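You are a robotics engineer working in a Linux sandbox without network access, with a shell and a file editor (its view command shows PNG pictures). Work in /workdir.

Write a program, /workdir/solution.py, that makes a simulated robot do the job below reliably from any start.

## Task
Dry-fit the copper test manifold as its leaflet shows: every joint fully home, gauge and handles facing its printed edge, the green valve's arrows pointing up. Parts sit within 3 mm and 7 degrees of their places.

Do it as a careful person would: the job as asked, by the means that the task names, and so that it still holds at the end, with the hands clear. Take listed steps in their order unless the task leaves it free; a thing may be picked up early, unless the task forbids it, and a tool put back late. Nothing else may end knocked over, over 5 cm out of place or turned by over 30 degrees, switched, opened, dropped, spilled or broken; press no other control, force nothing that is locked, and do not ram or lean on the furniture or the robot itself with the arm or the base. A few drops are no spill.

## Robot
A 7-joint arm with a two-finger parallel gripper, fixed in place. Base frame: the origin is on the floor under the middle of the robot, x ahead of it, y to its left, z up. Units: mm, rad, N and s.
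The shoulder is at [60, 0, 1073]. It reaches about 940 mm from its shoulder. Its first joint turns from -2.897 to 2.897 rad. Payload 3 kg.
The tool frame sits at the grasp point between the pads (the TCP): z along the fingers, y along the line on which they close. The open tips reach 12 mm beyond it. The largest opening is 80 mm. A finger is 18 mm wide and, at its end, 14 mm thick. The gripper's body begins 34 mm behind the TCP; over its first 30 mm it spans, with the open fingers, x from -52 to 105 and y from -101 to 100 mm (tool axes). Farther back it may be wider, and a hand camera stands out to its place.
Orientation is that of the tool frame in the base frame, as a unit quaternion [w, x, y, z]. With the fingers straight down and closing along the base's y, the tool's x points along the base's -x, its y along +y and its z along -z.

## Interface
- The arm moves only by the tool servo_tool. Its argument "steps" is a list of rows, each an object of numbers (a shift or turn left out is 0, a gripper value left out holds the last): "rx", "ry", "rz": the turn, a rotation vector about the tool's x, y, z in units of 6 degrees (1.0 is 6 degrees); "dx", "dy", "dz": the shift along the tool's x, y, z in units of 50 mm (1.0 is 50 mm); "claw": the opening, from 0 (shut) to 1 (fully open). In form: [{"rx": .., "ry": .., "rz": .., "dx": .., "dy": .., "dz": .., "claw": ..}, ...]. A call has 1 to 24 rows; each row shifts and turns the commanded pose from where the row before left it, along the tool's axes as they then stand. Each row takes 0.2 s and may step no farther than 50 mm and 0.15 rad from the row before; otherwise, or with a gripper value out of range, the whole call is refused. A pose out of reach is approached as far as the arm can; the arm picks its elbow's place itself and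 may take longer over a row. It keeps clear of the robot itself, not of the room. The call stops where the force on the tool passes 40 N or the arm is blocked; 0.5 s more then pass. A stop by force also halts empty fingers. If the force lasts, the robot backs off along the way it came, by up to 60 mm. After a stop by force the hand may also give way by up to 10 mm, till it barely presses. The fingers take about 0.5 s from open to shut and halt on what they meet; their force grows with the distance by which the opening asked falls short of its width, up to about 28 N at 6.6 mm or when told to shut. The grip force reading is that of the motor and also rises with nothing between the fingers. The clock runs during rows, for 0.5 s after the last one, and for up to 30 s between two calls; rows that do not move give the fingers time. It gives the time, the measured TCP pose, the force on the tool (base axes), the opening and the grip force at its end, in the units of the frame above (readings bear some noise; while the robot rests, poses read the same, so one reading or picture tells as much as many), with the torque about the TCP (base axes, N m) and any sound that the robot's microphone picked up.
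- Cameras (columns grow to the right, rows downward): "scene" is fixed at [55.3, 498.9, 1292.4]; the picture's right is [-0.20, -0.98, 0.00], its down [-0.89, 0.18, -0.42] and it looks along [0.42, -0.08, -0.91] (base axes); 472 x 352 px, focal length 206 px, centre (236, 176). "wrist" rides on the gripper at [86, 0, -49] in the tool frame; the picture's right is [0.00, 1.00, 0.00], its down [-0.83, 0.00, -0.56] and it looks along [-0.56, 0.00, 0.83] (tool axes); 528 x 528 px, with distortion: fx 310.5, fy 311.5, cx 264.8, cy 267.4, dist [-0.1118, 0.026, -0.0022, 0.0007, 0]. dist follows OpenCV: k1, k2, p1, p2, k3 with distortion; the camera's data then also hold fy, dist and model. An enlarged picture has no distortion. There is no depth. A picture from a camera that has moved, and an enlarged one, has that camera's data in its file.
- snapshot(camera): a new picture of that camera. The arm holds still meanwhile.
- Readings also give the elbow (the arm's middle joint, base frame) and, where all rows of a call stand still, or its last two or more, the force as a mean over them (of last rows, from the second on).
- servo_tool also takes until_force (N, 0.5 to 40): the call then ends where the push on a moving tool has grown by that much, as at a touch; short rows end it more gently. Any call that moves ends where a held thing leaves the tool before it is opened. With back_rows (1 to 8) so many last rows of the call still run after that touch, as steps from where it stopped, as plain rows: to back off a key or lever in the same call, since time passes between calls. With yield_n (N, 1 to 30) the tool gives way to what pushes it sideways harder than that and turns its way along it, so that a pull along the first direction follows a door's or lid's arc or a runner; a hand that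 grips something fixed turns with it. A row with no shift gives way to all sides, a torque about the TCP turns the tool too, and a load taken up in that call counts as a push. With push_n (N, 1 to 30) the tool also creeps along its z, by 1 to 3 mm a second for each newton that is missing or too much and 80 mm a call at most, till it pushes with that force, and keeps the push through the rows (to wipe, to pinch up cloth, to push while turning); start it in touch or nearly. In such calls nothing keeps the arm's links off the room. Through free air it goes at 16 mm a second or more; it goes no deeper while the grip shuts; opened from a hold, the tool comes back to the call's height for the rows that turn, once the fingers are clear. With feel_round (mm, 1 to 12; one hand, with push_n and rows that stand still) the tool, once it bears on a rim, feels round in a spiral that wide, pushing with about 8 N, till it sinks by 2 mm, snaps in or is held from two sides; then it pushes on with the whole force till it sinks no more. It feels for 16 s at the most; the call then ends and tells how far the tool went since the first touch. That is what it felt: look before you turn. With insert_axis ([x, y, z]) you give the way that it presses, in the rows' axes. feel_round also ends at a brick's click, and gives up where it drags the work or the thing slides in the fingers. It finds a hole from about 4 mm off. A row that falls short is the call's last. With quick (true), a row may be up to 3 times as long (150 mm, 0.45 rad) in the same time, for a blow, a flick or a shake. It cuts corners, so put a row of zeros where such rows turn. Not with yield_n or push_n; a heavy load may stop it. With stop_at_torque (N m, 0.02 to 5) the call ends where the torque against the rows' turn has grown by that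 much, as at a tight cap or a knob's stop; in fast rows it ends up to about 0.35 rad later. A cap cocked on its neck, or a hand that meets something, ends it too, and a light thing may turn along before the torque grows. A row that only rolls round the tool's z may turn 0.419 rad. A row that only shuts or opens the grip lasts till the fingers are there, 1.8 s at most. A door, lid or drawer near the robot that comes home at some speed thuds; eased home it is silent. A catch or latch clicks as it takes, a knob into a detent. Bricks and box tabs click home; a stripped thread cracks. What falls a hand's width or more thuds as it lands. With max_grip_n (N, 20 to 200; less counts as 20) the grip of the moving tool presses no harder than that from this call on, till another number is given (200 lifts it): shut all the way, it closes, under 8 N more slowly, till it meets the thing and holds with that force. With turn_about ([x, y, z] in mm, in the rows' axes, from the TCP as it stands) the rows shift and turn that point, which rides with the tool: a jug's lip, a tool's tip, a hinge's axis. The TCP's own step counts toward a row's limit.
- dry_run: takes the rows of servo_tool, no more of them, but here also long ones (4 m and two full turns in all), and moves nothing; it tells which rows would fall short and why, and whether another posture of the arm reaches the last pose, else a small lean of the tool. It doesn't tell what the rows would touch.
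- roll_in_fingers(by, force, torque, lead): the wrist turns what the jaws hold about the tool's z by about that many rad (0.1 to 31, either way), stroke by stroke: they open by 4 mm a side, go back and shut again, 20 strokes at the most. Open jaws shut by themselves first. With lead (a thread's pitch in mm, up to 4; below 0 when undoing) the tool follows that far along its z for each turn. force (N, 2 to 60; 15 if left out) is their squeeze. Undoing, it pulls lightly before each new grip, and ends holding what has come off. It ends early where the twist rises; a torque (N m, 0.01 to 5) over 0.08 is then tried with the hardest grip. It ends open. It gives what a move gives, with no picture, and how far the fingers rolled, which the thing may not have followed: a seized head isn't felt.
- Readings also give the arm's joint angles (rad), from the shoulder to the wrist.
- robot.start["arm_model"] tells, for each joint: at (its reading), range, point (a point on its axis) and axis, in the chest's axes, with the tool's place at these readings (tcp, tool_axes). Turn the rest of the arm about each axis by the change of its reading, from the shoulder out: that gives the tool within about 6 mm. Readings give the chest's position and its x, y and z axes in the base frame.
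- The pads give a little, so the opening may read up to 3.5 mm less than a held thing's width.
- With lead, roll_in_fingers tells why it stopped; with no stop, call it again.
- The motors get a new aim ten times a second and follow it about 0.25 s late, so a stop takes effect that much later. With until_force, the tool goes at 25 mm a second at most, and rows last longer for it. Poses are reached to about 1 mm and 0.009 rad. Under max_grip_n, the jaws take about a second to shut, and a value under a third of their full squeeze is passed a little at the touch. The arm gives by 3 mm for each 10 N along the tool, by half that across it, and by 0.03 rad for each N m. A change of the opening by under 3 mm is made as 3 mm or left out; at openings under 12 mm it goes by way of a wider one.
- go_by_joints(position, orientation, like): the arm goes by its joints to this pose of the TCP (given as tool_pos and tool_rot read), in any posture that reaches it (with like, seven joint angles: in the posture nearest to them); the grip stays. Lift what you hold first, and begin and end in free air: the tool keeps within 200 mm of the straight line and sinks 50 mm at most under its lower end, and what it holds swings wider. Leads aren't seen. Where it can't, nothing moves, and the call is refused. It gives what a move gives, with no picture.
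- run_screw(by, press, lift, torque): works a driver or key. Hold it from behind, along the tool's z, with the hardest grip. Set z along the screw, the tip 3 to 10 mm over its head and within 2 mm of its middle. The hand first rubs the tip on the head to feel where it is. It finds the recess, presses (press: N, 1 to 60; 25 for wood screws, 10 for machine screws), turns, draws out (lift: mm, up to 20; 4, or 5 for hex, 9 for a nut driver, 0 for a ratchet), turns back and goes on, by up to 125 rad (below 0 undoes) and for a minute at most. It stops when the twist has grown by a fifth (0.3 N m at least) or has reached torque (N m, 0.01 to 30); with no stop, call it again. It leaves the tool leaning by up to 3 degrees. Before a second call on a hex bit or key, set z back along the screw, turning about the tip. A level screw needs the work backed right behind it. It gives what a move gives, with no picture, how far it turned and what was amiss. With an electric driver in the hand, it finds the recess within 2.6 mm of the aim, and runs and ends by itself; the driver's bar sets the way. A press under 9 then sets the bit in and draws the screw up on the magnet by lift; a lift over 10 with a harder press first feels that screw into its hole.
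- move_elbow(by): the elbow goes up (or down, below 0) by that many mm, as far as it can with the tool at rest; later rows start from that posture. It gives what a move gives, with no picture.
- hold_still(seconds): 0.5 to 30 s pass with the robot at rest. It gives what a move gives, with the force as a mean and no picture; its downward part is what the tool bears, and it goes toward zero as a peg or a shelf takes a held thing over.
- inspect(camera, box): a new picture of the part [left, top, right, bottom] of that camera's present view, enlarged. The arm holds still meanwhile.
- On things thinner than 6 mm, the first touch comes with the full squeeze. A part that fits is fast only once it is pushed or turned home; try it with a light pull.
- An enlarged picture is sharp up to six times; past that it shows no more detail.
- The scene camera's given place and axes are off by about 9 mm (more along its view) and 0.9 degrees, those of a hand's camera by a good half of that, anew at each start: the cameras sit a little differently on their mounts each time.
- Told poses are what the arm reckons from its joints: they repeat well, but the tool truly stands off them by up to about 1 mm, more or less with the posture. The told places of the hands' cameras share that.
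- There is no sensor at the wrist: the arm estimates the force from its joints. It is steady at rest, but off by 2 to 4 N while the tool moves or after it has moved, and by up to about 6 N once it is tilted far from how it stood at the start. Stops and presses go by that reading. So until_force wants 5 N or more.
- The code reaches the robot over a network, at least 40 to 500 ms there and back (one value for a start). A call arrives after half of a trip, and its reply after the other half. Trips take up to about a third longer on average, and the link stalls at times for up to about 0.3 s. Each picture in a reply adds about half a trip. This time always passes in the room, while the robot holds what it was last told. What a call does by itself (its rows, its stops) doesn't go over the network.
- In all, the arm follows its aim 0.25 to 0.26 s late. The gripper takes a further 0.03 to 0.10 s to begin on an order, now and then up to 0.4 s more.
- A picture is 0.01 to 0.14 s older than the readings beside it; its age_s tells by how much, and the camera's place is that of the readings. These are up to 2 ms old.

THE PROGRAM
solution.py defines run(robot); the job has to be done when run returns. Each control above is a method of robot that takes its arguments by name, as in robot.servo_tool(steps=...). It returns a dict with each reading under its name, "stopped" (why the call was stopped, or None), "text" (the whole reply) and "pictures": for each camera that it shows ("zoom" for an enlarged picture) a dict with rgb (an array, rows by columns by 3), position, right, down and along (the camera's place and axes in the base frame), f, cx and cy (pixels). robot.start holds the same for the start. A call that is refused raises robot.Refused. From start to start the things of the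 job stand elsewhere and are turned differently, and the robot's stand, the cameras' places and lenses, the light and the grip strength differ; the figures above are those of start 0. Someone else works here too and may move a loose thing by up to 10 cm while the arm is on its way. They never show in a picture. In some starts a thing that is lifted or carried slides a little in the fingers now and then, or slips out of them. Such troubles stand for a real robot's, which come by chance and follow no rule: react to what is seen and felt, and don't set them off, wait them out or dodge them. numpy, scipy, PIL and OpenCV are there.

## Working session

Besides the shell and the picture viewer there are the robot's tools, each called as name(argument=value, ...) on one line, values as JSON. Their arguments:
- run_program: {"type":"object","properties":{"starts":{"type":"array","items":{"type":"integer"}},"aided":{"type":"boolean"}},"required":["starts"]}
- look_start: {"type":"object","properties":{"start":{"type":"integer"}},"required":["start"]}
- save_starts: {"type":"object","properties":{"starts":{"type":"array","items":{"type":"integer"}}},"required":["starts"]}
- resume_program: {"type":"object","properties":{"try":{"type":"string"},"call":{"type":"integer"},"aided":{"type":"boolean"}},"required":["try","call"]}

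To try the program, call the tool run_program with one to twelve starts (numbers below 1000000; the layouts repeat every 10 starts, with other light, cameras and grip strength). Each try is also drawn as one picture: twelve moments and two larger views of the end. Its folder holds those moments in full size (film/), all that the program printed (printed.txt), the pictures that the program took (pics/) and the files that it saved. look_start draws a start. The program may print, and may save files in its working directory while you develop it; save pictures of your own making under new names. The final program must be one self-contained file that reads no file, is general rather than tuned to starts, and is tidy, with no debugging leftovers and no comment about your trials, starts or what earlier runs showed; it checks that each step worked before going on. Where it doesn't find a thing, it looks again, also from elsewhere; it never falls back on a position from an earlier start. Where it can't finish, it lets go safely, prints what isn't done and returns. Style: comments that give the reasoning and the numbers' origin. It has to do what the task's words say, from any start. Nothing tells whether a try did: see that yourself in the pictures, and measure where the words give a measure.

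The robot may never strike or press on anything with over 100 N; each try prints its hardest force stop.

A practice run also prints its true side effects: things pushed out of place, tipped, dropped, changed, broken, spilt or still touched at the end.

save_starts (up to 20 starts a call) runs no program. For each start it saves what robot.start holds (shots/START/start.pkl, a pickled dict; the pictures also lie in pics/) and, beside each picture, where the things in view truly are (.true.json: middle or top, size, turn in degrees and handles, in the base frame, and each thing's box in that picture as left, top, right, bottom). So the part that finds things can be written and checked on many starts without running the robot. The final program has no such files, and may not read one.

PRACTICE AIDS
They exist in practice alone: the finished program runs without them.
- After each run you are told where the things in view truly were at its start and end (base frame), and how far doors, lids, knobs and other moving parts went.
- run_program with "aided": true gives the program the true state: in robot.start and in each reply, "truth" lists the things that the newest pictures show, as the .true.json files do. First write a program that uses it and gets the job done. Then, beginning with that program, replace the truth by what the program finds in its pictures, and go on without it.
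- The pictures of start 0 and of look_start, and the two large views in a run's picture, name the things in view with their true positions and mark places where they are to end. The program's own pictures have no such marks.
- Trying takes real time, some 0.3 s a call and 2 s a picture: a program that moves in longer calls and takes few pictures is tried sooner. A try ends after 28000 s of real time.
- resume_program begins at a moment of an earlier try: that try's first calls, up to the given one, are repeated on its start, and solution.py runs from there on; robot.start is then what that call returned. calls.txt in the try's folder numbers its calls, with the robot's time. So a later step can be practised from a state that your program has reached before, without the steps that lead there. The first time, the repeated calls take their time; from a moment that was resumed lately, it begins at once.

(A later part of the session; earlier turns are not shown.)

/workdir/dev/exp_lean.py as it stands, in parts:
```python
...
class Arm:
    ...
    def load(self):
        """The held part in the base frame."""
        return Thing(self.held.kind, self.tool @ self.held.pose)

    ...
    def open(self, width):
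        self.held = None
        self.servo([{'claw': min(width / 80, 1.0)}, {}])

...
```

View /workdir/view/b.png

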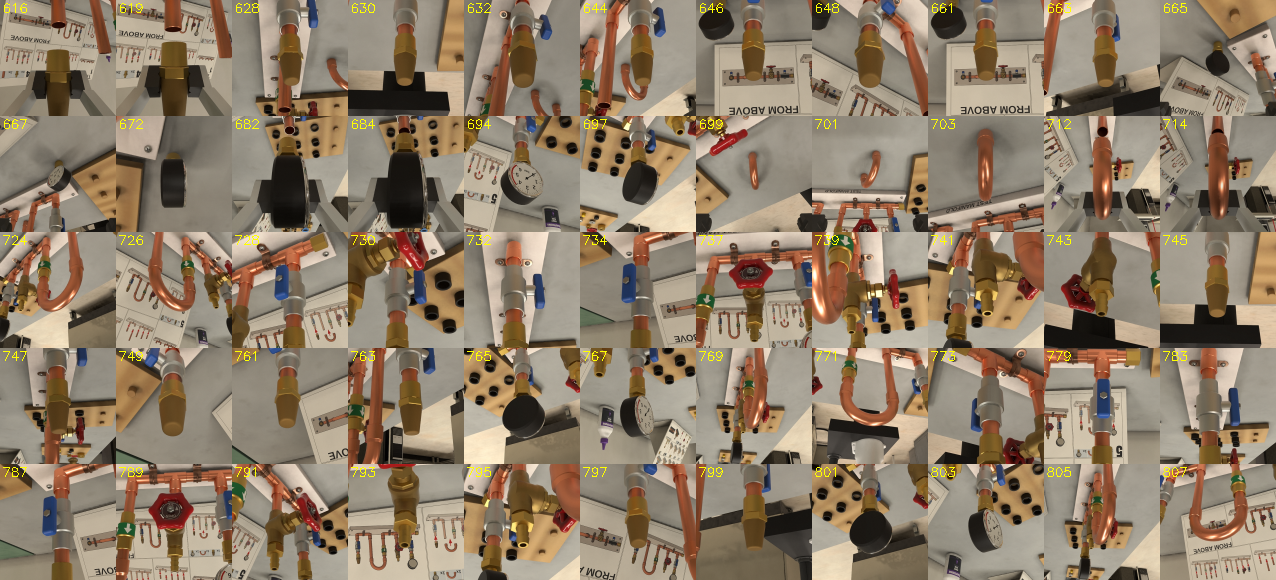

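View /workdir/view/a.png

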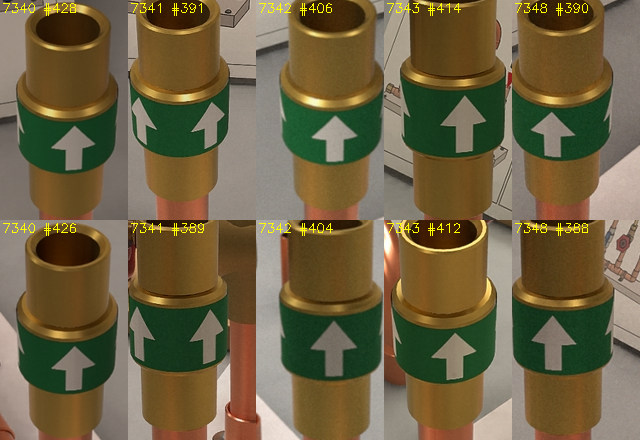

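```bash
cd /workdir; cat dev/exp_lean.py; python - <<'EOF'
import json,numpy as np
for n in (616,619,632,648,749,682):
    j=json.load(open(f'runs/057_start7343/pics/{n}_zoom.json')); print(n,np.round(j['position']),np.round(j['right'],2),np.round(j['along'],2))
EOF
tail -3 runs/057_start7343/calls.txt
```

```text
"""Dry-fits the copper test manifold as its leaflet shows.

Every part is modelled as a few coloured solids. The hand camera is calibrated on the manifold;
parts are then sought by their colours and placed by laying their models' edges on the pictures.
The slots are filled in the leaflet's order, one move at a time: look at the part afresh, choose
a grip and a way that are clear, measure how it sits in the fingers, push it home by touch, and
check it from the side. A part that lies, or is the wrong way up, is first turned on the bench.
After any mishap the program looks again and carries on from what it sees.
"""

import sys  # dev
from collections import Counter, namedtuple
from functools import lru_cache
from itertools import product

import cv2
import numpy as np
from scipy import ndimage
from scipy.spatial import cKDTree
from scipy.spatial.transform import Rotation

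# ----------------------------------------------------------------------------- geometry
# A pose is a 4 x 4 matrix; lengths are in mm and angles in rad.

X, Y, Z = np.eye(3)
CUBE = np.array([[x, y, z] for x in (-1, 1) for y in (-1, 1) for z in (-1, 1)], float)


def unit(v):
    v = np.asarray(v, float)
    return v / np.maximum(np.linalg.norm(v, axis=-1, keepdims=True), 1e-12)


def rot(vector):
    return Rotation.from_rotvec(np.array(vector, float)).as_matrix()


def rotvec(R):
    return Rotation.from_matrix(R).as_rotvec()


def pose(R=np.eye(3), p=(0, 0, 0)):
    R, p = np.asarray(R, float), np.asarray(p, float)
    T = np.zeros(np.broadcast_shapes(R.shape[:-2], p.shape[:-1]) + (4, 4))
    T[..., :3, :3], T[..., :3, 3], T[..., 3, 3] = R, p, 1
    return T


def inverse(T):
    Rt = np.swapaxes(T[..., :3, :3], -1, -2)
    return pose(Rt, -(Rt @ T[..., :3, 3:])[..., 0])


def apply(T, points):
    return np.asarray(points, float) @ np.swapaxes(T[..., :3, :3], -1, -2) + (
        T[:3, 3] if T.ndim == 2 else T[..., None, :3, 3])


def shifted(T, by):
    return pose(T[..., :3, :3], T[..., :3, 3] + by)


def frame_along(axis):
    """Some rotation whose z is the given axis."""
    z = unit(axis)
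    x = unit(np.cross(Y if abs(z[1]) < 0.9 else X, z))
    return np.column_stack([x, np.cross(z, x), z])


def angle_between(a, b):
    return np.arccos(np.clip(np.sum(unit(a) * unit(b), -1), -1, 1))


def wrap(angle):
    return (angle + np.pi) % (2 * np.pi) - np.pi


def heading(v):
    return np.arctan2(v[1], v[0])


class Cone:
    """A cone or cylinder from a to b. `rims` lists the circles (0 at a, 1 at b; radius) that
    show as edges; `sides` is False where the true outline is not round (a hexagon, say); `bore`
    is the radius of a hole along it."""

    def __init__(self, a, b, ra, rb, colour, rims=None, sides=True, bore=-np.inf):
        a, b = np.array(a, float), np.array(b, float)
        self.frame, self.length = pose(frame_along(b - a), a), np.linalg.norm(b - a)
        self.ra, self.rb, self.bore, self.colour, self.sides = ra, rb, bore, colour, sides
        self.rims = [(0, ra), (1, rb)] if rims is None else rims
        self.into = inverse(self.frame)
        self.corners = apply(self.frame, CUBE * [max(ra, rb), max(ra, rb), self.length / 2] + Z * self.length / 2)

    def distance(self, points):
        q = apply(self.into, points)
        z, off = q[..., 2], np.hypot(q[..., 0], q[..., 1])
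        radius = self.ra + (self.rb - self.ra) * np.clip(z / self.length, 0, 1)
        u, v = np.maximum(off - radius, self.bore - off), np.abs(z - self.length / 2) - self.length / 2
        return np.hypot(np.maximum(u, 0), np.maximum(v, 0)) + np.minimum(np.maximum(u, v), 0)

    def entry(self, eye, rays):
        """The least t at which eye + t * ray is inside; infinite where the ray misses."""
        o, d = apply(self.into, eye), rays @ self.frame[:3, :3]
        k = (self.rb - self.ra) / self.length
        r, dz = self.ra + k * o[2], np.where(np.abs(d[:, 2]) < 1e-9, 1e-9, d[:, 2])
        a = d[:, 0] ** 2 + d[:, 1] ** 2 - (k * dz) ** 2
        a = np.where(np.abs(a) < 1e-9, 1e-9, a)
        b = o[0] * d[:, 0] + o[1] * d[:, 1] - r * k * dz
        square = b * b - a * (o[0] ** 2 + o[1] ** 2 - r * r)
        root = np.sqrt(np.maximum(square, 0))
        t0, t1 = (-b - root) / a, (-b + root) / a
        # A ray steeper than the cone's side stays inside it toward the wide end.
        near = np.where((a < 0) & (k * dz < 0), -np.inf, t0)
        far = np.where((a < 0) & (k * dz > 0), np.inf, t1)
        s0, s1 = -o[2] / dz, (self.length - o[2]) / dz
        near, far = np.maximum(near, np.minimum(s0, s1)), np.minimum(far, np.maximum(s0, s1))
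        return np.where((square > 0) & (near < far) & (near > 0), near, np.inf)

    def edges(self, eye, pitch):
        """Points on the rims and on the outline as seen from the eye, with their tangents."""
        points, tangents = [np.zeros((0, 3))], [np.zeros((0, 3))]
        for end, r in self.rims:
            t = np.linspace(0, 2 * np.pi, max(8, int(2 * np.pi * r / pitch)), endpoint=False)
            points.append(np.column_stack([r * np.cos(t), r * np.sin(t), 0 * t + end * self.length]))
            tangents.append(np.column_stack([-np.sin(t), np.cos(t), 0 * t]))
        o, k = apply(self.into, eye), (self.rb - self.ra) / self.length
        cosine = (self.ra + k * o[2]) / max(np.hypot(o[0], o[1]), 1e-6)
        if self.sides and abs(cosine) < 0.98:
            n = max(1, int(self.length / pitch))
            z = (np.arange(n) + 0.5) / n * self.length
            for t in heading(o) + np.array([1, -1]) * np.arccos(cosine):
                out = np.array([np.cos(t), np.sin(t), 0])
                points.append(np.outer(self.ra + k * z, out) + np.outer(z, Z))
                tangents.append(np.tile(unit(k * out + Z), (n, 1)))
        return apply(self.frame, np.vstack(points)), np.vstack(tangents) @ self.frame[:3, :3].T

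    def surface(self, pitch):
        rings = [(self.ra + (self.rb - self.ra) * s, s * self.length)
                 for s in np.linspace(0, 1, int(np.ceil(self.length / pitch)) + 1)]
        rings += [(r, z) for top, z in ((self.ra, 0), (self.rb, self.length))
                  for r in np.arange(top - pitch, 0, -pitch)]
        points = []
        for r, z in rings:
            t = np.linspace(0, 2 * np.pi, int(np.ceil(2 * np.pi * r / pitch)), endpoint=False)
            points.append(np.column_stack([r * np.cos(t), r * np.sin(t), 0 * t + z]))
        return apply(self.frame, np.vstack(points))


class Box:
    """A box between two corners, given in `frame`, with its edges rounded by `r`."""

    def __init__(self, low, high, colour, frame=np.eye(4), sides=True, r=0.0):
        low, high = np.array(low, float), np.array(high, float)
        self.frame = frame @ pose(p=(low + high) / 2)
        self.half, self.colour, self.sides, self.r = np.abs(high - low) / 2, colour, sides, r
        self.into, self.corners = inverse(self.frame), apply(self.frame, CUBE * self.half)

    def distance(self, points):
        q = np.abs(apply(self.into, points)) - self.half
        return np.linalg.norm(np.maximum(q, 0), axis=-1) + np.minimum(q.max(-1), 0)

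    def entry(self, eye, rays):
        o, d = apply(self.into, eye), rays @ self.frame[:3, :3]
        d = np.where(np.abs(d) < 1e-9, 1e-9, d)
        half = self.half - 0.3 * self.r     # the largest sharp box inside the rounded one
        a, b = (-half - o) / d, (half - o) / d
        near, far = np.minimum(a, b).max(1), np.maximum(a, b).min(1)
        return np.where((near < far) & (near > 0), near, np.inf)

    def edges(self, eye, pitch):
        points, tangents, core = [np.zeros((0, 3))], [np.zeros((0, 3))], self.half - self.r
        for i, along in enumerate(np.eye(3) if self.sides else []):
            n = max(1, int(2 * core[i] / pitch))
            for corner in np.roll([(0, 1, 1), (0, 1, -1), (0, -1, 1), (0, -1, -1)], i, 1):
                out = unit(np.cross(along, apply(self.into, eye) - corner * core))
                out *= np.sign(out @ corner)
                # A rounded edge shows only where it's the outline.
                if self.r == 0 or (out * corner).min() >= 0:
                    points.append((corner + np.outer((2 * np.arange(n) + 1) / n - 1, along)) * core + self.r * out)
                    tangents.append(np.tile(along, (n, 1)))
        return apply(self.frame, np.vstack(points)), np.vstack(tangents) @ self.frame[:3, :3].T

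    def surface(self, pitch):
        axes = [np.linspace(-h, h, int(np.ceil(2 * h / pitch)) + 1) for h in self.half]
        grid = np.stack(np.meshgrid(*axes), -1).reshape(-1, 3)
        return apply(self.frame, grid[(np.abs(grid) > self.half - 1e-6).any(1)])


class Tube:
    """A bent round bar, as a string of balls that lie close together along its spine."""

    def __init__(self, spine, r, colour):
        self.spine, self.r, self.colour, self.tree = spine, r, colour, cKDTree(spine)
        self.along = unit(np.gradient(spine, axis=0))
        self.step = np.linalg.norm(np.diff(spine, axis=0), axis=1).mean()
        self.corners = np.where(CUBE > 0, spine.max(0) + r, spine.min(0) - r)

    def distance(self, points):
        return self.tree.query(points)[0] - self.r

    def entry(self, eye, rays):
        a, b = np.sum(rays ** 2, 1)[:, None], rays @ (self.spine - eye).T
        square = b * b - a * (np.sum((self.spine - eye) ** 2, 1) - self.r ** 2)
        return np.where((square > 0) & (b > 0), (b - np.sqrt(np.abs(square))) / a, np.inf).min(1)

    def rings(self, axes, pitch, n):
        """Spine points a pitch apart, and n directions round each, square to its axis."""
        pick, turn = np.s_[::max(1, round(pitch / self.step))], np.linspace(0, 2 * np.pi, n, endpoint=False)
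        u = unit(np.cross(axes[pick], (0.01, 1, 0.02)))
        out = np.cos(turn)[:, None, None] * u + np.sin(turn)[:, None, None] * np.cross(unit(axes[pick]), u)
        return self.spine[pick], self.along[pick], out

    def edges(self, eye, pitch):
        """Of each ball's outline, the bits that its neighbours leave bare."""
        centres, along, out = self.rings(self.spine - eye, pitch, 32)
        bare = np.abs(np.sum(out * along, -1)) < 0.1
        return (centres + self.r * out)[bare], unit(np.cross(out, centres - eye))[bare]

    def surface(self, pitch):
        centres, _, out = self.rings(self.along, pitch, int(2 * np.pi * self.r / pitch) + 1)
        return (centres + self.r * out).reshape(-1, 3)


class Shape:
    """A rigid union of cones, boxes and tubes."""

    def __init__(self, solids):
        self.solids, self.skins, self.grid = solids, {}, None
        corners = np.vstack([s.corners for s in solids])
        self.centre, self.half = (corners.max(0) + corners.min(0)) / 2, (corners.max(0) - corners.min(0)) / 2
        self.reach = np.linalg.norm(corners - self.centre, axis=1).max()

    def distance(self, points):
        return np.min([s.distance(points) for s in self.solids], axis=0)

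    def gap(self, xyz, apron=20, pitch=2):
        """The distance again, but quick for many points, given as three rows: within the apron
        it's read from a grid, and farther off it's taken to the bounding box."""
        xyz = xyz - np.float32(self.centre[:, None])
        gap = (np.abs(xyz) - np.float32(self.half[:, None])).max(0)
        near = np.flatnonzero(gap < apron)
        if len(self.solids) == 1:
            gap[near] = self.distance(xyz[:, near].T + self.centre)
        elif len(near):
            corner = self.half + apron
            if self.grid is None:
                nodes = np.moveaxis(np.indices((2 * corner / pitch).astype(int) + 2), 0, -1)
                self.grid = np.array([self.distance(self.centre - corner + pitch * layer) for layer in nodes])
            gap[near] = ndimage.map_coordinates(self.grid, (xyz[:, near] + corner[:, None]) / pitch, order=1)
        return gap

    def entries(self, eye, rays):
        return np.array([s.entry(eye, rays) for s in self.solids])

    def hides(self, eye, points, slack=0.6):
        """Which points lie more than the slack behind the surface, seen from the eye."""
        rays = points - eye
        length = np.linalg.norm(rays, axis=1)
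        hidden = np.zeros(len(points), bool)
        near = np.linalg.norm(np.cross(rays, self.centre - eye), axis=1) < self.reach * length
        if near.any():
            hidden[near] = (1 - self.entries(eye, rays[near]).min(0)) * length[near] > slack
        return hidden

    def edges(self, eye, pitch):
        """The edge points that the shape itself doesn't hide, with their tangents."""
        found = [s.edges(eye, pitch) for s in self.solids]
        points, tangents = (np.vstack(column) for column in zip(*found))
        # A ray along an outline only grazes its own cone, so it's aimed a hair to each side.
        aside = 0.05 * unit(np.cross(points - eye, tangents))
        seen = ~(self.hides(eye, points + aside) & self.hides(eye, points - aside))
        return points[seen], tangents[seen]

    def skin(self, pitch):
        """Points on the outer surface, about a pitch apart."""
        if pitch not in self.skins:
            points = np.vstack([s.surface(pitch) for s in self.solids])
            self.skins[pitch] = points[self.distance(points) > -0.3]
        return self.skins[pitch]


def spread_out(points, n):
    """So many of the points, each as far as can be from those before it."""
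    far, chosen = np.linalg.norm(points - points.mean(0), axis=1), []
    for _ in range(n):
        chosen.append(points[far.argmax()])
        away = np.linalg.norm(points - chosen[-1], axis=1)
        far = away if len(chosen) == 1 else np.minimum(far, away)
    return np.array(chosen)


# ----------------------------------------------------------------------------- models
# Sizes were measured on the things themselves, in pictures rectified to a millimetre grid.
# A part's frame has its origin at the foot of its axis, z up as it is fitted, and its handle
# or face toward -y.

GREY, COPPER, BRASS, BLUE, RED, GREEN, BLACK, WOOD, TAN, PAPER, LIGHT, DARK, ANY = range(13)
JOINT = 18.0        # how deep every pipe goes into its socket


def round_z(z0, z1, r, colour, x=0.0, y=0.0, r1=None, **more):
    return Cone((x, y, z0), (x, y, z1), r, r if r1 is None else r1, colour, **more)


def round_y(y0, y1, r, colour, z, **more):
    return Cone((0, y0, z), (0, y1, z), r, r, colour, **more)


def socket(mouth, floor, colour, r=10.5, x=0.0, chamfered=True):
    """A socket shows two circles at its mouth: the outside, and the 16 mm bore or its chamfer."""
    rims = [(0.015, r - 0.1), (0, 9.2)] if chamfered else [(0, r), (0, 8.1)]
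    return round_z(mouth, floor, r, colour, x, rims=rims, bore=8.1)


NUT = dict(rims=[], sides=False)    # a hexagon's outline depends on how it's turned


class Site:
    """A stretch of a part, from a to b, that the pads can close on, `width` apart: along `across`,
    or from any side if that is None. `cost` ranks it against the part's other sites."""

    def __init__(self, a, b, width, cost=0.0, across=None):
< truncated lines 324-2846 >
...dEL7OVQ6V2NkS87UdEL7OQQ6V2NkRf7UdEL7OLQ6V2NkQC7UdEL7OGQ6V2NkSl7EdEL7OBQ6V2NkRI7EdEXmZ5Q6V2NkTs60dEXmZvQ6V2NkSP60dEXmZlQ6V2NkQy60dEXmZbQ6V2NkTV6kdEXmZRQ6V2NkR46kdEXmZHQ6V2NkQb6kdEX2Y9Q6V2NkS+6UdEX2YzQ6V2NkRh6UdEX2YpQ6V2NkQE6UdEX2YfQ6V2NkSn6EdEX2YVQ6V2NkRL6EdEX2YLQ6V2NkTu50dEX2YBQ6V2NkSR50dEv8zuQqV2NkQ050dEv8zaQqV2NkTX5kdEv8zGQqV2NkR65kdEv8yyQqV2NkQd5kdEv8yeQqV2NkTA5UdEwMyKQqV2NkRj5UdEgJltQqV2NkQG5UdEgJlFQqV2NkSq5EdEgZkdQqV2NkRN5EdEAjPrQaV2NkTw40dEAzObQaV2NkST40dEB2YWQaV2NkQ240dEc58Zv6V2NkTZ4kdE9pkpwaV2NkR84kdE+sykwaV2NkQf4kdE+cz0waV2NkTC4UdEfGYiwqV2NkRl4UdEfGZKwqV2NkQJ4UdEe2ZywqV2NkSs4EdEPTONwqV2NkRP4EdEPTOhwqV2NkTy30dEPTO1wqV2NkSV30dEPTPJwqV2NkQ430dEPTPdwqV2NkTb3kdEPDPxwqV2NkR+3kdEnpkCw6V2NkQh3kdEnpkMw6V2NkTE3UdEnpkWw6V2NkRn3UdEnpkgw6V2NkQL3UdEnpkqw6V2NkSu3EdEnpk0w6V2NkRR3EdEnZk+w6V2NkT020dEnZlIw6V2NkSX20dEnZlSw6V2NkQ620dEnZlcw6V2NkTd2kdEnZlmw6V2NkSA2kdEnZlww6V2NkQj2kdEnZl6w6V2NkQnf0pEOVlARKV2NkTKfkpEOdk9RKV2NkRufkpEOVk7RKV2NkQRfkpEOdk4RKV2NkS0fUpEOVk2RKV2NkRXfUpEOdkzRKV2NkT6fEpEOVkxRKV2NkSdfEpEOdkuRKV2NkRAfEpEOVksRKV2NkTje0pEOdkpRKV2NkSGe0pEOVknRKV2NkQpe0pEOdkkRKV2NkTNekpEOlkiRKV2NkRwekpEOtkfRKV2NkQTekpEOlkdRKV2NkS2eUpEOtkaRKV2NkRZeUpEOlkYRKV2NkT8eEpEOtkVRKV2NkSfeEpEOlkTRKV2NkRCeEpEOtkQRKV2NkTld0pEOlkORKV2NkSId0pEOtkLRKV2NkQsd0pEOlkJRKV2NkTPdkpEOtkGRKV2NkRydkpEOlkERKV2NkQVdkpEOtkBRKV2NkS4dUpEdLL+Q6V2NkRbdUpEdLL5Q6V2NkT+dEpEdLL0Q6V2NkShdEpEdLLvQ6V2NkREdEpEdLLqQ6V2NkTnc0pEdLLlQ6V2NkSKc0pEdLLgQ6V2NkQuc0pEdLLbQ6V2NkTRckpEdLLWQ6V2NkR0ckpEdLLRQ6V2NkQXckpEdLLMQ6V2NkS6cUpEdLLHQ6V2NkRdcUpEdLLCQ6V2NkQAcUpEdLK9Q6V2NkSjcEpEdbK4Q6V2NkRGcEpEdbKzQ6V2NkTpb0pEdbKuQ6V2NkSNb0pEdbKpQ6V2NkQwb0pEdbKkQ6V2NkTTbkpEdbKfQ6V2NkR2bkpEdbKaQ6V2NkQZbkpEdbKVQ6V2NkS8bUpEdbKQQ6V2NkRfbUpEdbKLQ6V2NkQCbUpEdbKGQ6V2NkSlbEpEdbKBQ6V2NkRIbEpE6mR5Q6V2NkTsa0pE6mRvQ6V2NkSPa0pE62RlQ6V2NkQya0pE62RbQ6V2NkTVakpE62RRQ6V2NkR4akpE62RHQ6V2NkQbakpE62Q9Q6V2NkS+aUpE62QzQ6V2NkRhaUpE62QpQ6V2NkQEaUpE62QfQ6V2NkSnaEpE62QVQ6V2NkRLaEpE62QLQ6V2NkTuZ0pE7GQBQ6V2NkSRZ0pE18nuQqV2NkQ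0Z0pE2MnaQqV2NkTXZkpE2MnGQqV2NkR6ZkpE2MmyQqV2NkQdZkpE2MmeQqV2NkTAZUpE2MmKQqV2NkRjZUpEsZNtQqV2NkQGZUpEspNFQqV2NkSqZEpEspMdQqV2NkRNZEpEZSfrQaV2NkTwY0pEZiebQaV2NkSTY0pEzU4WQaV2NkQ2Y0pEDxMbv6V2NkTZYkpEL7EpwaV2NkR8YkpEl9ikwaV2NkQfYkpEltj0waV2NkTCYUpES2wiwqV2NkRlYUpESmxKwqV2NkQIYUpESmxywqV2NkSsYEpEJTaNwqV2NkRPYEpEJDahwqV2NkTyX0pEJDa1wqV2NkSVX0pEJDbJwqV2NkQ4X0pEJDbdwqV2NkTbXkpEJDbxwqV2NkR+XkpEEpsCw6V2NkQhXkpEEpsMw6V2NkTEXUpEEZsWw6V2NkRnXUpEEZsgw6V2NkQLXUpEEZsqw6V2NkSuXEpEEZs0w6V2NkRRXEpEEZs+w6V2NkT0W0pEEZtIw6V2NkSXW0pEEZtSw6V2NkQ6W0pEEZtcw6V2NkTdWkpEEZtmw6V2NkSAWkpEEZtww6V2NkQjWkpEEJt6w6V2NkQn/0xE3FhARKV2NkTK/kxE3Ng9RKV2NkRu/kxE3Fg7RKV2NkQR/kxE3Ng4RKV2NkS0/UxE3Fg2RKV2NkRX/UxE3NgzRKV2NkT6/ExE3FgxRKV2NkSd/ExE3NguRKV2NkRA/ExE3VgsRKV2NkTj+0xE3dgpRKV2NkSG+0xE3VgnRKV2NkQp+0xE3dgkRKV2NkTM+kxE3VgiRKV2NkRw+kxE3dgfRKV2NkQT+kxE3VgdRKV2NkS2+UxE3dgaRKV2NkRZ+UxE3VgYRKV2NkT8+ExE3dgVRKV2NkSf+ExE3VgTRKV2NkRC+ExE3dgQRKV2NkTl90xE3VgORKV2NkSI90xE3dgLRKV2NkQr90xE3VgJRKV2NkTP9kxE3dgGRKV2NkRy9kxE3VgERKV2NkQV9kxE3dgBRKV2NkS49UxEurH+Q6V2NkRb9UxEurH5Q6V2NkT+9ExEurH0Q6V2NkSh9ExEurHvQ6V2NkRE9ExEurHqQ6V2NkTn80xEurHlQ6V2NkSK80xEurHgQ6V2NkQu80xEurHbQ6V2NkTR8kxEurHWQ6V2NkR08kxEurHRQ6V2NkQX8kxEu7HMQ6V2NkS68UxEu7HHQ6V2NkRd8UxEu7HCQ6V2NkQA8UxEu7G9Q6V2NkSj8ExEu7G4Q6V2NkRG8ExEu7GzQ6V2NkTp70xEu7GuQ6V2NkSN70xEu7GpQ6V2NkQw70xEu7GkQ6V2NkTT7kxEu7GfQ6V2NkR27kxEu7GaQ6V2NkQZ7kxEu7GVQ6V2NkS87UxEu7GQQ6V2NkRf7UxEu7GLQ6V2NkQC7UxEu7GGQ6V2NkSl7ExEu7GBQ6V2NkRI7ExEd2N5Q6V2NkTs60xEd2NvQ6V2NkSP60xEd2NlQ6V2NkQy60xEd2NbQ6V2NkTV6kxEd2NRQ6V2NkR46kxEd2NHQ6V2NkQb6kxEd2M9Q6V2NkS+6UxEd2MzQ6V2NkRh6UxEeGMpQ6V2NkQE6UxEeGMfQ6V2NkSn6ExEeGMVQ6V2NkRL6ExEeGMLQ6V2NkTu50xEeGMBQ6V2NkSR50xE8MbuQqV2NkQ050xE8MbaQqV2NkTX5kxE8cbGQqV2NkR65kxE8cayQqV2NkQd5kxE8caeQqV2NkTA5UxE8caKQqV2NkRj5UxE441tQqV2NkQG5UxE441FQqV2NkSp5ExE5I0dQqV2NkRN5ExEyBvrQaV2NkTw40xEyRubQaV2NkST40xElDcWQaV2NkQ240xEqoYcv6V2NkTZ4kxEacgpwaV2NkR84kxENOSkwaV2NkQf4kxEM+T0waV2NkTC4UxEGXIiwqV2NkRl4UxEGXJKwqV2NkQI4UxEGHJywqV2NkSs4ExEDDmNwqV2NkRP4ExEDDmhwqV2NkTy30xECzm1wqV2NkSV30xECznJwqV2NkQ430xECzndwqV2NkTb3kxECznxwqV2NkR+3kxEhZwCw6V2NkQh3kxEhZwMw6V2NkTE3UxEhZwWw6V2NkRn3UxEhZwgw6V2NkQL3UxEhZwqw6V2NkSu3ExEhZw0w6V2NkRR3ExEhZw+w6V2NkT020xEhZxIw6V2NkSX20xEhJxSw6V2NkQ620xEhJxcw6V2NkTd2kxEhJxmw6V2NkSA2kxEhJxww6V2NkQj2kxEhJx6w6V2NkQnf09Ef1hARKV2NkTKfk9Ef9g9RKV2NkRtfk9Ef1g7RKV2NkQRfk9Ef9g4RKV2NkS0fU9EgFg2RKV2NkRXfU9EgNgzRKV2NkT6fE9EgFgxRKV2NkSdfE9EgNguRKV2NkRAfE9EgFgsRKV2NkTje09EgNgpRKV2NkS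Ge09EgFgnRKV2NkQpe09EgNgkRKV2NkTMek9EgFgiRKV2NkRwek9EgNgfRKV2NkQTek9EgFgdRKV2NkS2eU9EgNgaRKV2NkRZeU9EgFgYRKV2NkT8eE9EgNgVRKV2NkSfeE9EgFgTRKV2NkRCeE9EgNgQRKV2NkTld09EgFgORKV2NkSId09EgNgLRKV2NkQrd09EgFgJRKV2NkTPdk9EgNgGRKV2NkRydk9EgFgERKV2NkQVdk9EgNgBRKV2NkS4dU9EALH+Q6V2NkRbdU9EALH5Q6V2NkT+dE9EALH0Q6V2NkShdE9EALHvQ6V2NkREdE9EALHqQ6V2NkTnc09EALHlQ6V2NkSKc09EALHgQ6V2NkQuc09EAbHbQ6V2NkTRck9EAbHWQ6V2NkR0ck9EAbHRQ6V2NkQXck9EAbHMQ6V2NkS6cU9EAbHHQ6V2NkRdcU9EAbHCQ6V2NkQAcU9EAbG9Q6V2NkSjcE9EAbG4Q6V2NkRGcE9EAbGzQ6V2NkTpb09EAbGuQ6V2NkSNb09EAbGpQ6V2NkQwb09EAbGkQ6V2NkTTbk9EAbGfQ6V2NkR2bk9EAbGaQ6V2NkQZbk9EAbGVQ6V2NkS8bU9EAbGQQ6V2NkRfbU9EAbGLQ6V2NkQCbU9EAbGGQ6V2NkSlbE9EAbGBQ6V2NkRIbE9EA2J5Q6V2NkTra09EA2JvQ6V2NkSPa09EA2JlQ6V2NkQya09EA2JbQ6V2NkTVak9EBGJRQ6V2NkR4ak9EBGJHQ6V2NkQbak9EBGI9Q6V2NkS+aU9EBGIzQ6V2NkRhaU9EBGIpQ6V2NkQEaU9EBGIfQ6V2NkSnaE9EBGIVQ6V2NkRKaE9EBGILQ6V2NkTuZ09EBGIBQ6V2NkSRZ09ECcTuQqV2NkQ0Z09ECcTaQqV2NkTXZk9ECcTGQqV2NkR6Zk9ECsSyQqV2NkQdZk9ECsSeQqV2NkTAZU9ECsSKQqV2NkRjZU9EFIhtQqV2NkQGZU9EFYhFQqV2NkSpZE9EFYgdQqV2NkRNZE9EKxDrQaV2NkTwY09ELBCbQaV2NkSTY09EWiAWQaV2NkQ2Y09ERvodv6V2NkTZYk9Eo98pwaV2NkR8Yk9E0e+kwaV2NkQfYk9E0O/0waV2NkTCYU9E53ciwqV2NkRlYU9E53dKwqV2NkQIYU9E53dywqV2NkSsYE9E8zuNwqV2NkRPYE9E8zuhwqV2NkTyX09E8zu1wqV2NkSVX09E8jvJwqV2NkQ4X09E8jvdwqV2NkTbXk9E8jvxwqV2NkR+Xk9E+Z0Cw6V2NkQhXk9E+Z0Mw6V2NkTEXU9E+Z0Ww6V2NkRnXU9E+Z0gw6V2NkQLXU9E+J0qw6V2NkSuXE9E+J00w6V2NkRRXE9E+J0+w6V2NkT0W09E+J1Iw6V2NkSXW09E+J1Sw6V2NkQ6W09E+J1cw6V2NkTdWk9E+J1mw6V2NkSAWk9E+J1ww6V2NkQjWk9E+J16w6V2NkQn/1FEI1hARKV2NkTK/lFEI9g9RKV2NkRt/lFEI1g7RKV2NkQR/lFEI9g4RKV2NkS0/VFEI1g2RKV2NkRX/VFEI9gzRKV2NkT6/FFEI1gxRKV2NkSd/FFEI9guRKV2NkRA/FFEI1gsRKV2NkTj+1FEI9gpRKV2NkSG+1FEI1gnRKV2NkQp+1FEI9gkRKV2NkTM+lFEI1giRKV2NkRw+lFEI9gfRKV2NkQT+lFEI1gdRKV2NkS2+VFEI9gaRKV2NkRZ+VFEI1gYRKV2NkT8+FFEI9gVRKV2NkSf+FFEI1gTRKV2NkRC+FFEI9gQRKV2NkTl91FEI1gORKV2NkSI91FEI9gLRKV2NkQr91FEI1gJRKV2NkTP9lFEI9gGRKV2NkRy9lFEI1gERKV2NkQV9lFEI9gBRKV2NkS49VFERrD+Q6V2NkRb9VFERrD5Q6V2NkT+9FFERrD0Q6V2NkSh9FFER7DvQ6V2NkRE9FFER7DqQ6V2NkTn81FER7DlQ6V2NkSK81FER7DgQ6V2NkQu81FER7DbQ6V2NkTR8lFER7DWQ6V2NkR08lFER7DRQ6V2NkQX8lFER7DMQ6V2NkS68VFER7DHQ6V2NkRd8VFER7DCQ6V2NkQA8VFER7C9Q6V2NkSj8FFER7C4Q6V2NkRG8FFER7CzQ6V2NkTp71FER7CuQ6V2NkSM71FER7CpQ6V2NkQw71FER7CkQ6V2NkTT7lFER7CfQ6V2NkR27lFER7CaQ6V2NkQZ7lFER7CVQ6V2NkS87VFESLCQQ6V2NkRf7VFESLCLQ6V2NkQC7VFESLCGQ6V2NkSl7FFESLCBQ6V2NkRI7FFEj2B5Q6V2NkTr61FEkGBvQ6V2NkSP61FEkGBlQ6V2NkQy61FEkGBbQ6V2NkTV6lFEkGBRQ6V2NkR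46lFEkGBHQ6V2NkQb6lFEkGA9Q6V2NkS+6VFEkGAzQ6V2NkRh6VFEkGApQ6V2NkQE6VFEkGAfQ6V2NkSn6FFEkWAVQ6V2NkRK6FFEkWALQ6V2NkTu51FEkWABQ6V2NkSR51FEIsHuQqV2NkQ051FEIsHaQqV2NkTX5lFEIsHGQqV2NkR65lFEIsGyQqV2NkQd5lFEI8GeQqV2NkTA5VFEI8GKQqV2NkRj5VFERoJtQqV2NkQG5VFERoJFQqV2NkSp5FFER4IdQqV2NkRN5FFEjgTrQaV2NkTw41FEjwSbQaV2NkST41FEIAkWQaV2NkQ241FE4m0fv6V2NkTZ4lFE3PYpwaV2NkR84lFEbfukwaV2NkQf4lFEbfv0waV2NkTC4VFEtn0iwqV2NkRl4VFEtX1KwqV2NkQI4VFEtX1ywqV2NkSs4FFE2j6NwqV2NkRP4FFE2j6hwqV2NkTy31FE2j61wqV2NkSV31FE2j7JwqV2NkQ431FE2T7dwqV2NkTb3lFE2T7xwqV2NkR+3lFEbZ8Cw6V2NkQh3lFEbJ8Mw6V2NkTE3VFEbJ8Ww6V2NkRn3VFEbJ8gw6V2NkQK3VFEbJ8qw6V2NkSu3FFEbJ80w6V2NkRR3FFEbJ8+w6V2NkT021FEbJ9Iw6V2NkSX21FEbJ9Sw6V2NkQ621FEbJ9cw6V2NkTd2lFEa59mw6V2NkSA2lFEa59ww6V2NkQj2lFEa596w6V2NkQnf1RExldARKV2NkTKflRExtc9RKV2NkRtflRExlc7RKV2NkQRflRExtc4RKV2NkS0fVRExlc2RKV2NkRXfVRExtczRKV2NkT6fFRExlcxRKV2NkSdfFRExtcuRKV2NkRAfFRExlcsRKV2NkTje1RExtcpRKV2NkSGe1RExlcnRKV2NkQpe1RExtckRKV2NkTMelRExlciRKV2NkRwelRExtcfRKV2NkQTelRExlcdRKV2NkS2eVRExtcaRKV2NkRZeVRExlcYRKV2NkT8eFRExtcVRKV2NkSfeFRExlcTRKV2NkRCeFRExtcQRKV2NkTld1RExlcORKV2NkSId1RExtcLRKV2NkQrd1RExlcJRKV2NkTPdlRExtcGRKV2NkRydlRExlcERKV2NkQVdlRExtcBRKV2NkS4dVREja/+Q6V2NkRbdVREja/5Q6V2NkT+dFREja/0Q6V2NkShdFREja/vQ6V2NkREdFREja/qQ6V2NkTnc1REja/lQ6V2NkSKc1REja/gQ6V2NkQtc1REja/bQ6V2NkTRclREja/WQ6V2NkR0clREja/RQ6V2NkQXclREja/MQ6V2NkS6cVREja/HQ6V2NkRdcVREja/CQ6V2NkQAcVREja+9Q6V2NkSjcFREja+4Q6V2NkRGcFREja+zQ6V2NkTpb1REja+uQ6V2NkSMb1REja+pQ6V2NkQwb1REjq+kQ6V2NkTTblREjq+fQ6V2NkR2blREjq+aQ6V2NkQZblREjq+VQ6V2NkS8bVREjq+QQ6V2NkRfbVREjq+LQ6V2NkQCbVREjq+GQ6V2NkSlbFREjq+BQ6V2NkRIbFREHF95Q6V2NkTra1REHF9vQ6V2NkSPa1REHF9lQ6V2NkQya1REHF9bQ6V2NkTValREHF9RQ6V2NkR4alREHF9HQ6V2NkQbalREHV89Q6V2NkS+aVREHV8zQ6V2NkRhaVREHV8pQ6V2NkQEaVREHV8fQ6V2NkSnaFREHV8VQ6V2NkRKaFREHV8LQ6V2NkTuZ1REHV8BQ6V2NkSRZ1REOr7uQqV2NkQ0Z1REO77aQqV2NkTXZlREO77GQqV2NkR6ZlREO76yQqV2NkQdZlREO76eQqV2NkTAZVREPL6KQqV2NkRjZVREeHxtQqV2NkQGZVREeHxFQqV2NkSpZFREeHwdQqV2NkRNZFRE8vjqQaV2NkTwY1RE8viaQaV2NkSTY1RE5vEVQaV2NkQ2Y1REfeEgv6V2NkTZYlREFg4qwaV2NkR8YlRECgelwaV2NkQfYlRECQf1waV2NkTCYVREhIMiwqV2NkRlYVREhINKwqV2NkQIYVREg4NywqV2NkSrYFREwkGNwqV2NkRPYFREwUGhwqV2NkTyX1REwUG1wqV2NkSVX1REwUHJwqV2NkQ4X1REwUHdwqV2NkTbXlREwEHxwqV2NkR+XlRE4KACw6V2NkQhXlRE4KAMw6V2NkTEXVRE4KAWw6V2NkRnXVRE4KAgw6V2NkQKXVRE4KAqw6V2NkSuXFRE4KA0w6V2NkRRXFRE36A+w6V2NkT0W1RE36BIw6V2NkSXW1RE36BSw6V2NkQ6W1RE36Bcw6V2NkTdWlRE36Bmw6V2NkSAWlRE36Bww6V2NkQjWlRE36B6w6V2NkQn/1ZEaVdARKV2NkT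K/lZEadc9RKV2NkRt/lZEaVc7RKV2NkQR/lZEadc4RKV2NkS0/VZEaVc2RKV2NkRX/VZEadczRKV2NkT6/FZEaVcxRKV2NkSd/FZEadcuRKV2NkRA/FZEaVcsRKV2NkTj+1ZEadcpRKV2NkSG+1ZEaVcnRKV2NkQp+1ZEadckRKV2NkTM+lZEaVciRKV2NkRv+lZEadcfRKV2NkQT+lZEaVcdRKV2NkS2+VZEadcaRKV2NkRZ+VZEaVcYRKV2NkT8+FZEadcVRKV2NkSf+FZEaVcTRKV2NkRC+FZEadcQRKV2NkTl91ZEaVcORKV2NkSI91ZEadcLRKV2NkQr91ZEaVcJRKV2NkTO9lZEadcGRKV2NkRy9lZEaVcERKV2NkQV9lZEadcBRKV2NkS49VZE067+Q6V2NkRb9VZE0675Q6V2NkT+9FZE0670Q6V2NkSh9FZE067vQ6V2NkRE9FZE067qQ6V2NkTn81ZE067lQ6V2NkSK81ZE067gQ6V2NkQt81ZE067bQ6V2NkTR8lZE067WQ6V2NkR08lZE067RQ6V2NkQX8lZE067MQ6V2NkS68VZE067HQ6V2NkRd8VZE067CQ6V2NkQA8VZE0669Q6V2NkSj8FZE1K64Q6V2NkRG8FZE1K6zQ6V2NkTp71ZE1K6uQ6V2NkSM71ZE1K6pQ6V2NkQw71ZE1K6kQ6V2NkTT7lZE1K6fQ6V2NkR27lZE1K6aQ6V2NkQZ7lZE1K6VQ6V2NkS87VZE1K6QQ6V2NkRf7VZE1K6LQ6V2NkQC7VZE1K6GQ6V2NkSl7FZE1K6BQ6V2NkRI7FZEqF15Q6V2NkTr61ZEqF1vQ6V2NkSP61ZEqF1lQ6V2NkQy61ZEqV1bQ6V2NkTV6lZEqV1RQ6V2NkR46lZEqV1HQ6V2NkQb6lZEqV09Q6V2NkS+6VZEqV0zQ6V2NkRh6VZEqV0pQ6V2NkQE6VZEqV0fQ6V2NkSn6FZEqV0VQ6V2NkRK6FZEqV0LQ6V2NkTt51ZEql0BQ6V2NkSR51ZEU7vuQqV2NkQ051ZEU7vaQqV2NkTX5lZEVLvGQqV2NkR65lZEVLuyQqV2NkQd5lZEVLueQqV2NkTA5VZEVLuKQqV2NkRj5VZEqXZtQqV2NkQG5VZEqnZFQqV2NkSp5FZEqnYdQqV2NkRM5FZEVe3qQaV2NkTw41ZEVu2aQaV2NkST41ZErdoVQaV2NkQ241ZEGVUiv6V2NkTZ4lZEUCUqwaV2NkR84lZEpxKlwaV2NkQf4lZEphL1waV2NkTC4VZEU4kiwqV2NkRl4VZEUolKwqV2NkQI4VZEUolywqV2NkSr4FZEqUSNwqV2NkRP4FZEqUShwqV2NkTy31ZEqES1wqV2NkSV31ZEqETJwqV2NkQ431ZEqETdwqV2NkTb3lZEqETxwqV2NkR+3lZEVKICw6V2NkQh3lZEVKIMw6V2NkTE3VZEVKIWw6V2NkRn3VZEU6Igw6V2NkQK3VZEU6Iqw6V2NkSu3FZEU6I0w6V2NkRR3FZEU6I+w6V2NkT021ZEU6JIw6V2NkSX21ZEU6JSw6V2NkQ621ZEU6Jcw6V2NkTd2lZEU6Jmw6V2NkSA2lZEU6Jww6V2NkQj2lZEUqJ6w6V2NkSVBwAAAAAAAACUdJRidJQu"))
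_K={k.name:k for k in PARTS+(MANIFOLD,PIPE_BOARD,FITTINGS_BOARD,LEAFLET)}
_run=run
class _R:
    def __init__(s,robot): s._r=robot; s.Refused=robot.Refused; _lens['rgb']=np.zeros((528,528,3),np.uint8); s.start=dict(_start,pictures=dict(wrist=_lens)); s.now=robot.start
    def __getattr__(s,n): return getattr(s._r,n)
def _bearings(job):
    arm=job.arm; arm.now=arm.robot._r.now; arm.camera.error=_st['error']; arm.camera.cast=_st['cast']; arm.camera.in_tool=_st['in_tool']
    sc=job.scene=Scene(Thing(MANIFOLD,_st['manifold'])); sc.places=_pl.astype(float); np.save('places.npy',sc.places)
    sc.furniture=[Thing(_K[k],T) for k,T in _st['furniture']]; sc.loose=[Thing(_K[k],T,m) for k,T,m in _st['loose']]
    sc.fitted={SLOTS[i]:Thing(SLOTS[i].kind,T) for i,T in _st['fitted']}; sc.sound=set(sc.fitted) if True else {s for s in sc.fitted if s.kind is not COCK}
    if _st['held']: arm.held=Thing(_K[_st['held'][0]],_st['held'][1])
    job.planner.bench, arm.ceiling = sc.bench, sc.bench + 340
Job.get_bearings=_bearings
def run(robot): _run(_R(robot))

def _exp(job):
    job.get_bearings(); arm, sc = job.arm, job.scene; ey = sc.manifold.pose[:3, 1]; R = sc.manifold.pose[:3, :3]
    spots = {}
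    def look(slot):
        part = sc.fitted[slot]
        if slot not in spots:
            poses, looks, costs = job.planner.viewpoints(arm.camera, part.centre, (230, 320), (25, 40), job.things())
            side = np.abs(looks @ ey)
            order = np.argsort(costs + 4 * side); spots[slot] = [poses[order[0]]]
            far = angle_between(looks, looks[order[0]])
            spots[slot].append(poses[np.argmin(costs + 3 * np.abs(far - 1.1))])
        views = []
        for T in spots[slot]:
            arm.go(T, job.things()); views.append(arm.picture(job.slot_pose(slot)[:3, 3] + 25 * Z, 60))
        seen = polish(Thing(part.kind, part.pose), views, job.things(part), SEATED, (2, 1.2, 0.6)); sc.fitted[slot] = seen
        return views, job.lean_of(slot, seen) @ R, tr(Thing(seen.kind, job.slot_pose(slot)))
    def trial(slot, views, aim, mode):
        part = sc.fitted[slot]; move = job.planner.plan(part, job.things(part))
        if move is None: print('no grip', slot.name); return None
        job.grasp(move, views)
        def press(f): arm.feel(line(arm.tool, shifted(arm.tool, -Z * 7), 1), f)
        def aside(a): arm.shift(np.clip(a * ey - job.lean_of(slot, arm.load), -7, 7))
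        if mode == 'ps': press(7); aside(aim)
        if mode == 's': aside(aim)
        if mode == 'sp': aside(aim); press(15)
        if mode == 'ls': arm.shift(2 * Z); aside(aim); press(7)
        f = np.array(arm.now['force']) @ R; at = job.lean_of(slot, arm.load) @ R
        sc.fitted[slot] = Thing(part.kind, part.pose); job.withdraw()
        views, lean, t = look(slot)
        print(slot.name[4:12], mode, aim, 'w', move.width, 'held at', at[:2].round(1), 'f', f.round(0), '->', lean[:2].round(2), t[:18], flush=True)
        return views
    for kind in (GAUGE, SILENCER, TAIL):
        slot = [s for s in SLOTS if s.kind is kind][0]
        views, lean, t = look(slot); print(slot.name, lean[:2].round(2), t[:18])
        plan = [(-4, 'ps'), (0.7, 'ps'), (0.7, 'ps'), (-4, 'ps'), (3, 'ps'), (-4, 'ps'), (0.7, 'sp'), (-4, 'ps'), (3, 'sp'), (-4, 'ps'), (3, 's'), (5, 's'), (1, 'ls')]
        for aim, mode in plan if kind is GAUGE else [(-4, 'ps'), (0.7, 'ps'), (3, 'ps'), (3, 'sp'), (3, 's'), (1, 'ls')]:
            try: views = trial(slot, views, aim, mode)
            except Mishap as e: print(e); return
            if views is None: break
        arm.robot.hold_still(seconds=30); arm.robot.hold_still(seconds=30); print('later', look(slot)[1][:2].round(2))
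def run(robot): _exp(Job(_R(robot)))
616 [525. -29. 945.] [-0.49  0.87  0.01] [ 0.81  0.46 -0.37]
619 [522. -29. 931.] [-0.5   0.87  0.01] [ 0.8   0.47 -0.37]
632 [ 629.  -60. 1021.] [-0.95 -0.31 -0.04] [-0.14  0.53 -0.84]
648 [ 540.  -36. 1018.] [-0.66  0.75 -0.02] [ 0.45  0.37 -0.81]
749 [ 550.   88. 1016.] [0.78 0.62 0.02] [ 0.38 -0.45 -0.81]
682 [ 612.  234. 1038.] [-1.  0. -0.] [ 0.    0.56 -0.83]
751 1551.3 s servo_tool
752 1551.5 s inspect
753 1553.4 s servo_tool
```

```bash
cd /workdir && cmp solution.py dev/bak/final_057.py && echo same && wc -l solution.py && ls runs | tail -8
```

```text
same
2784 solution.py
056_start6237
056_start6238
056_start6239
057_start7340
057_start7341
057_start7342
057_start7343
057_start7348
```

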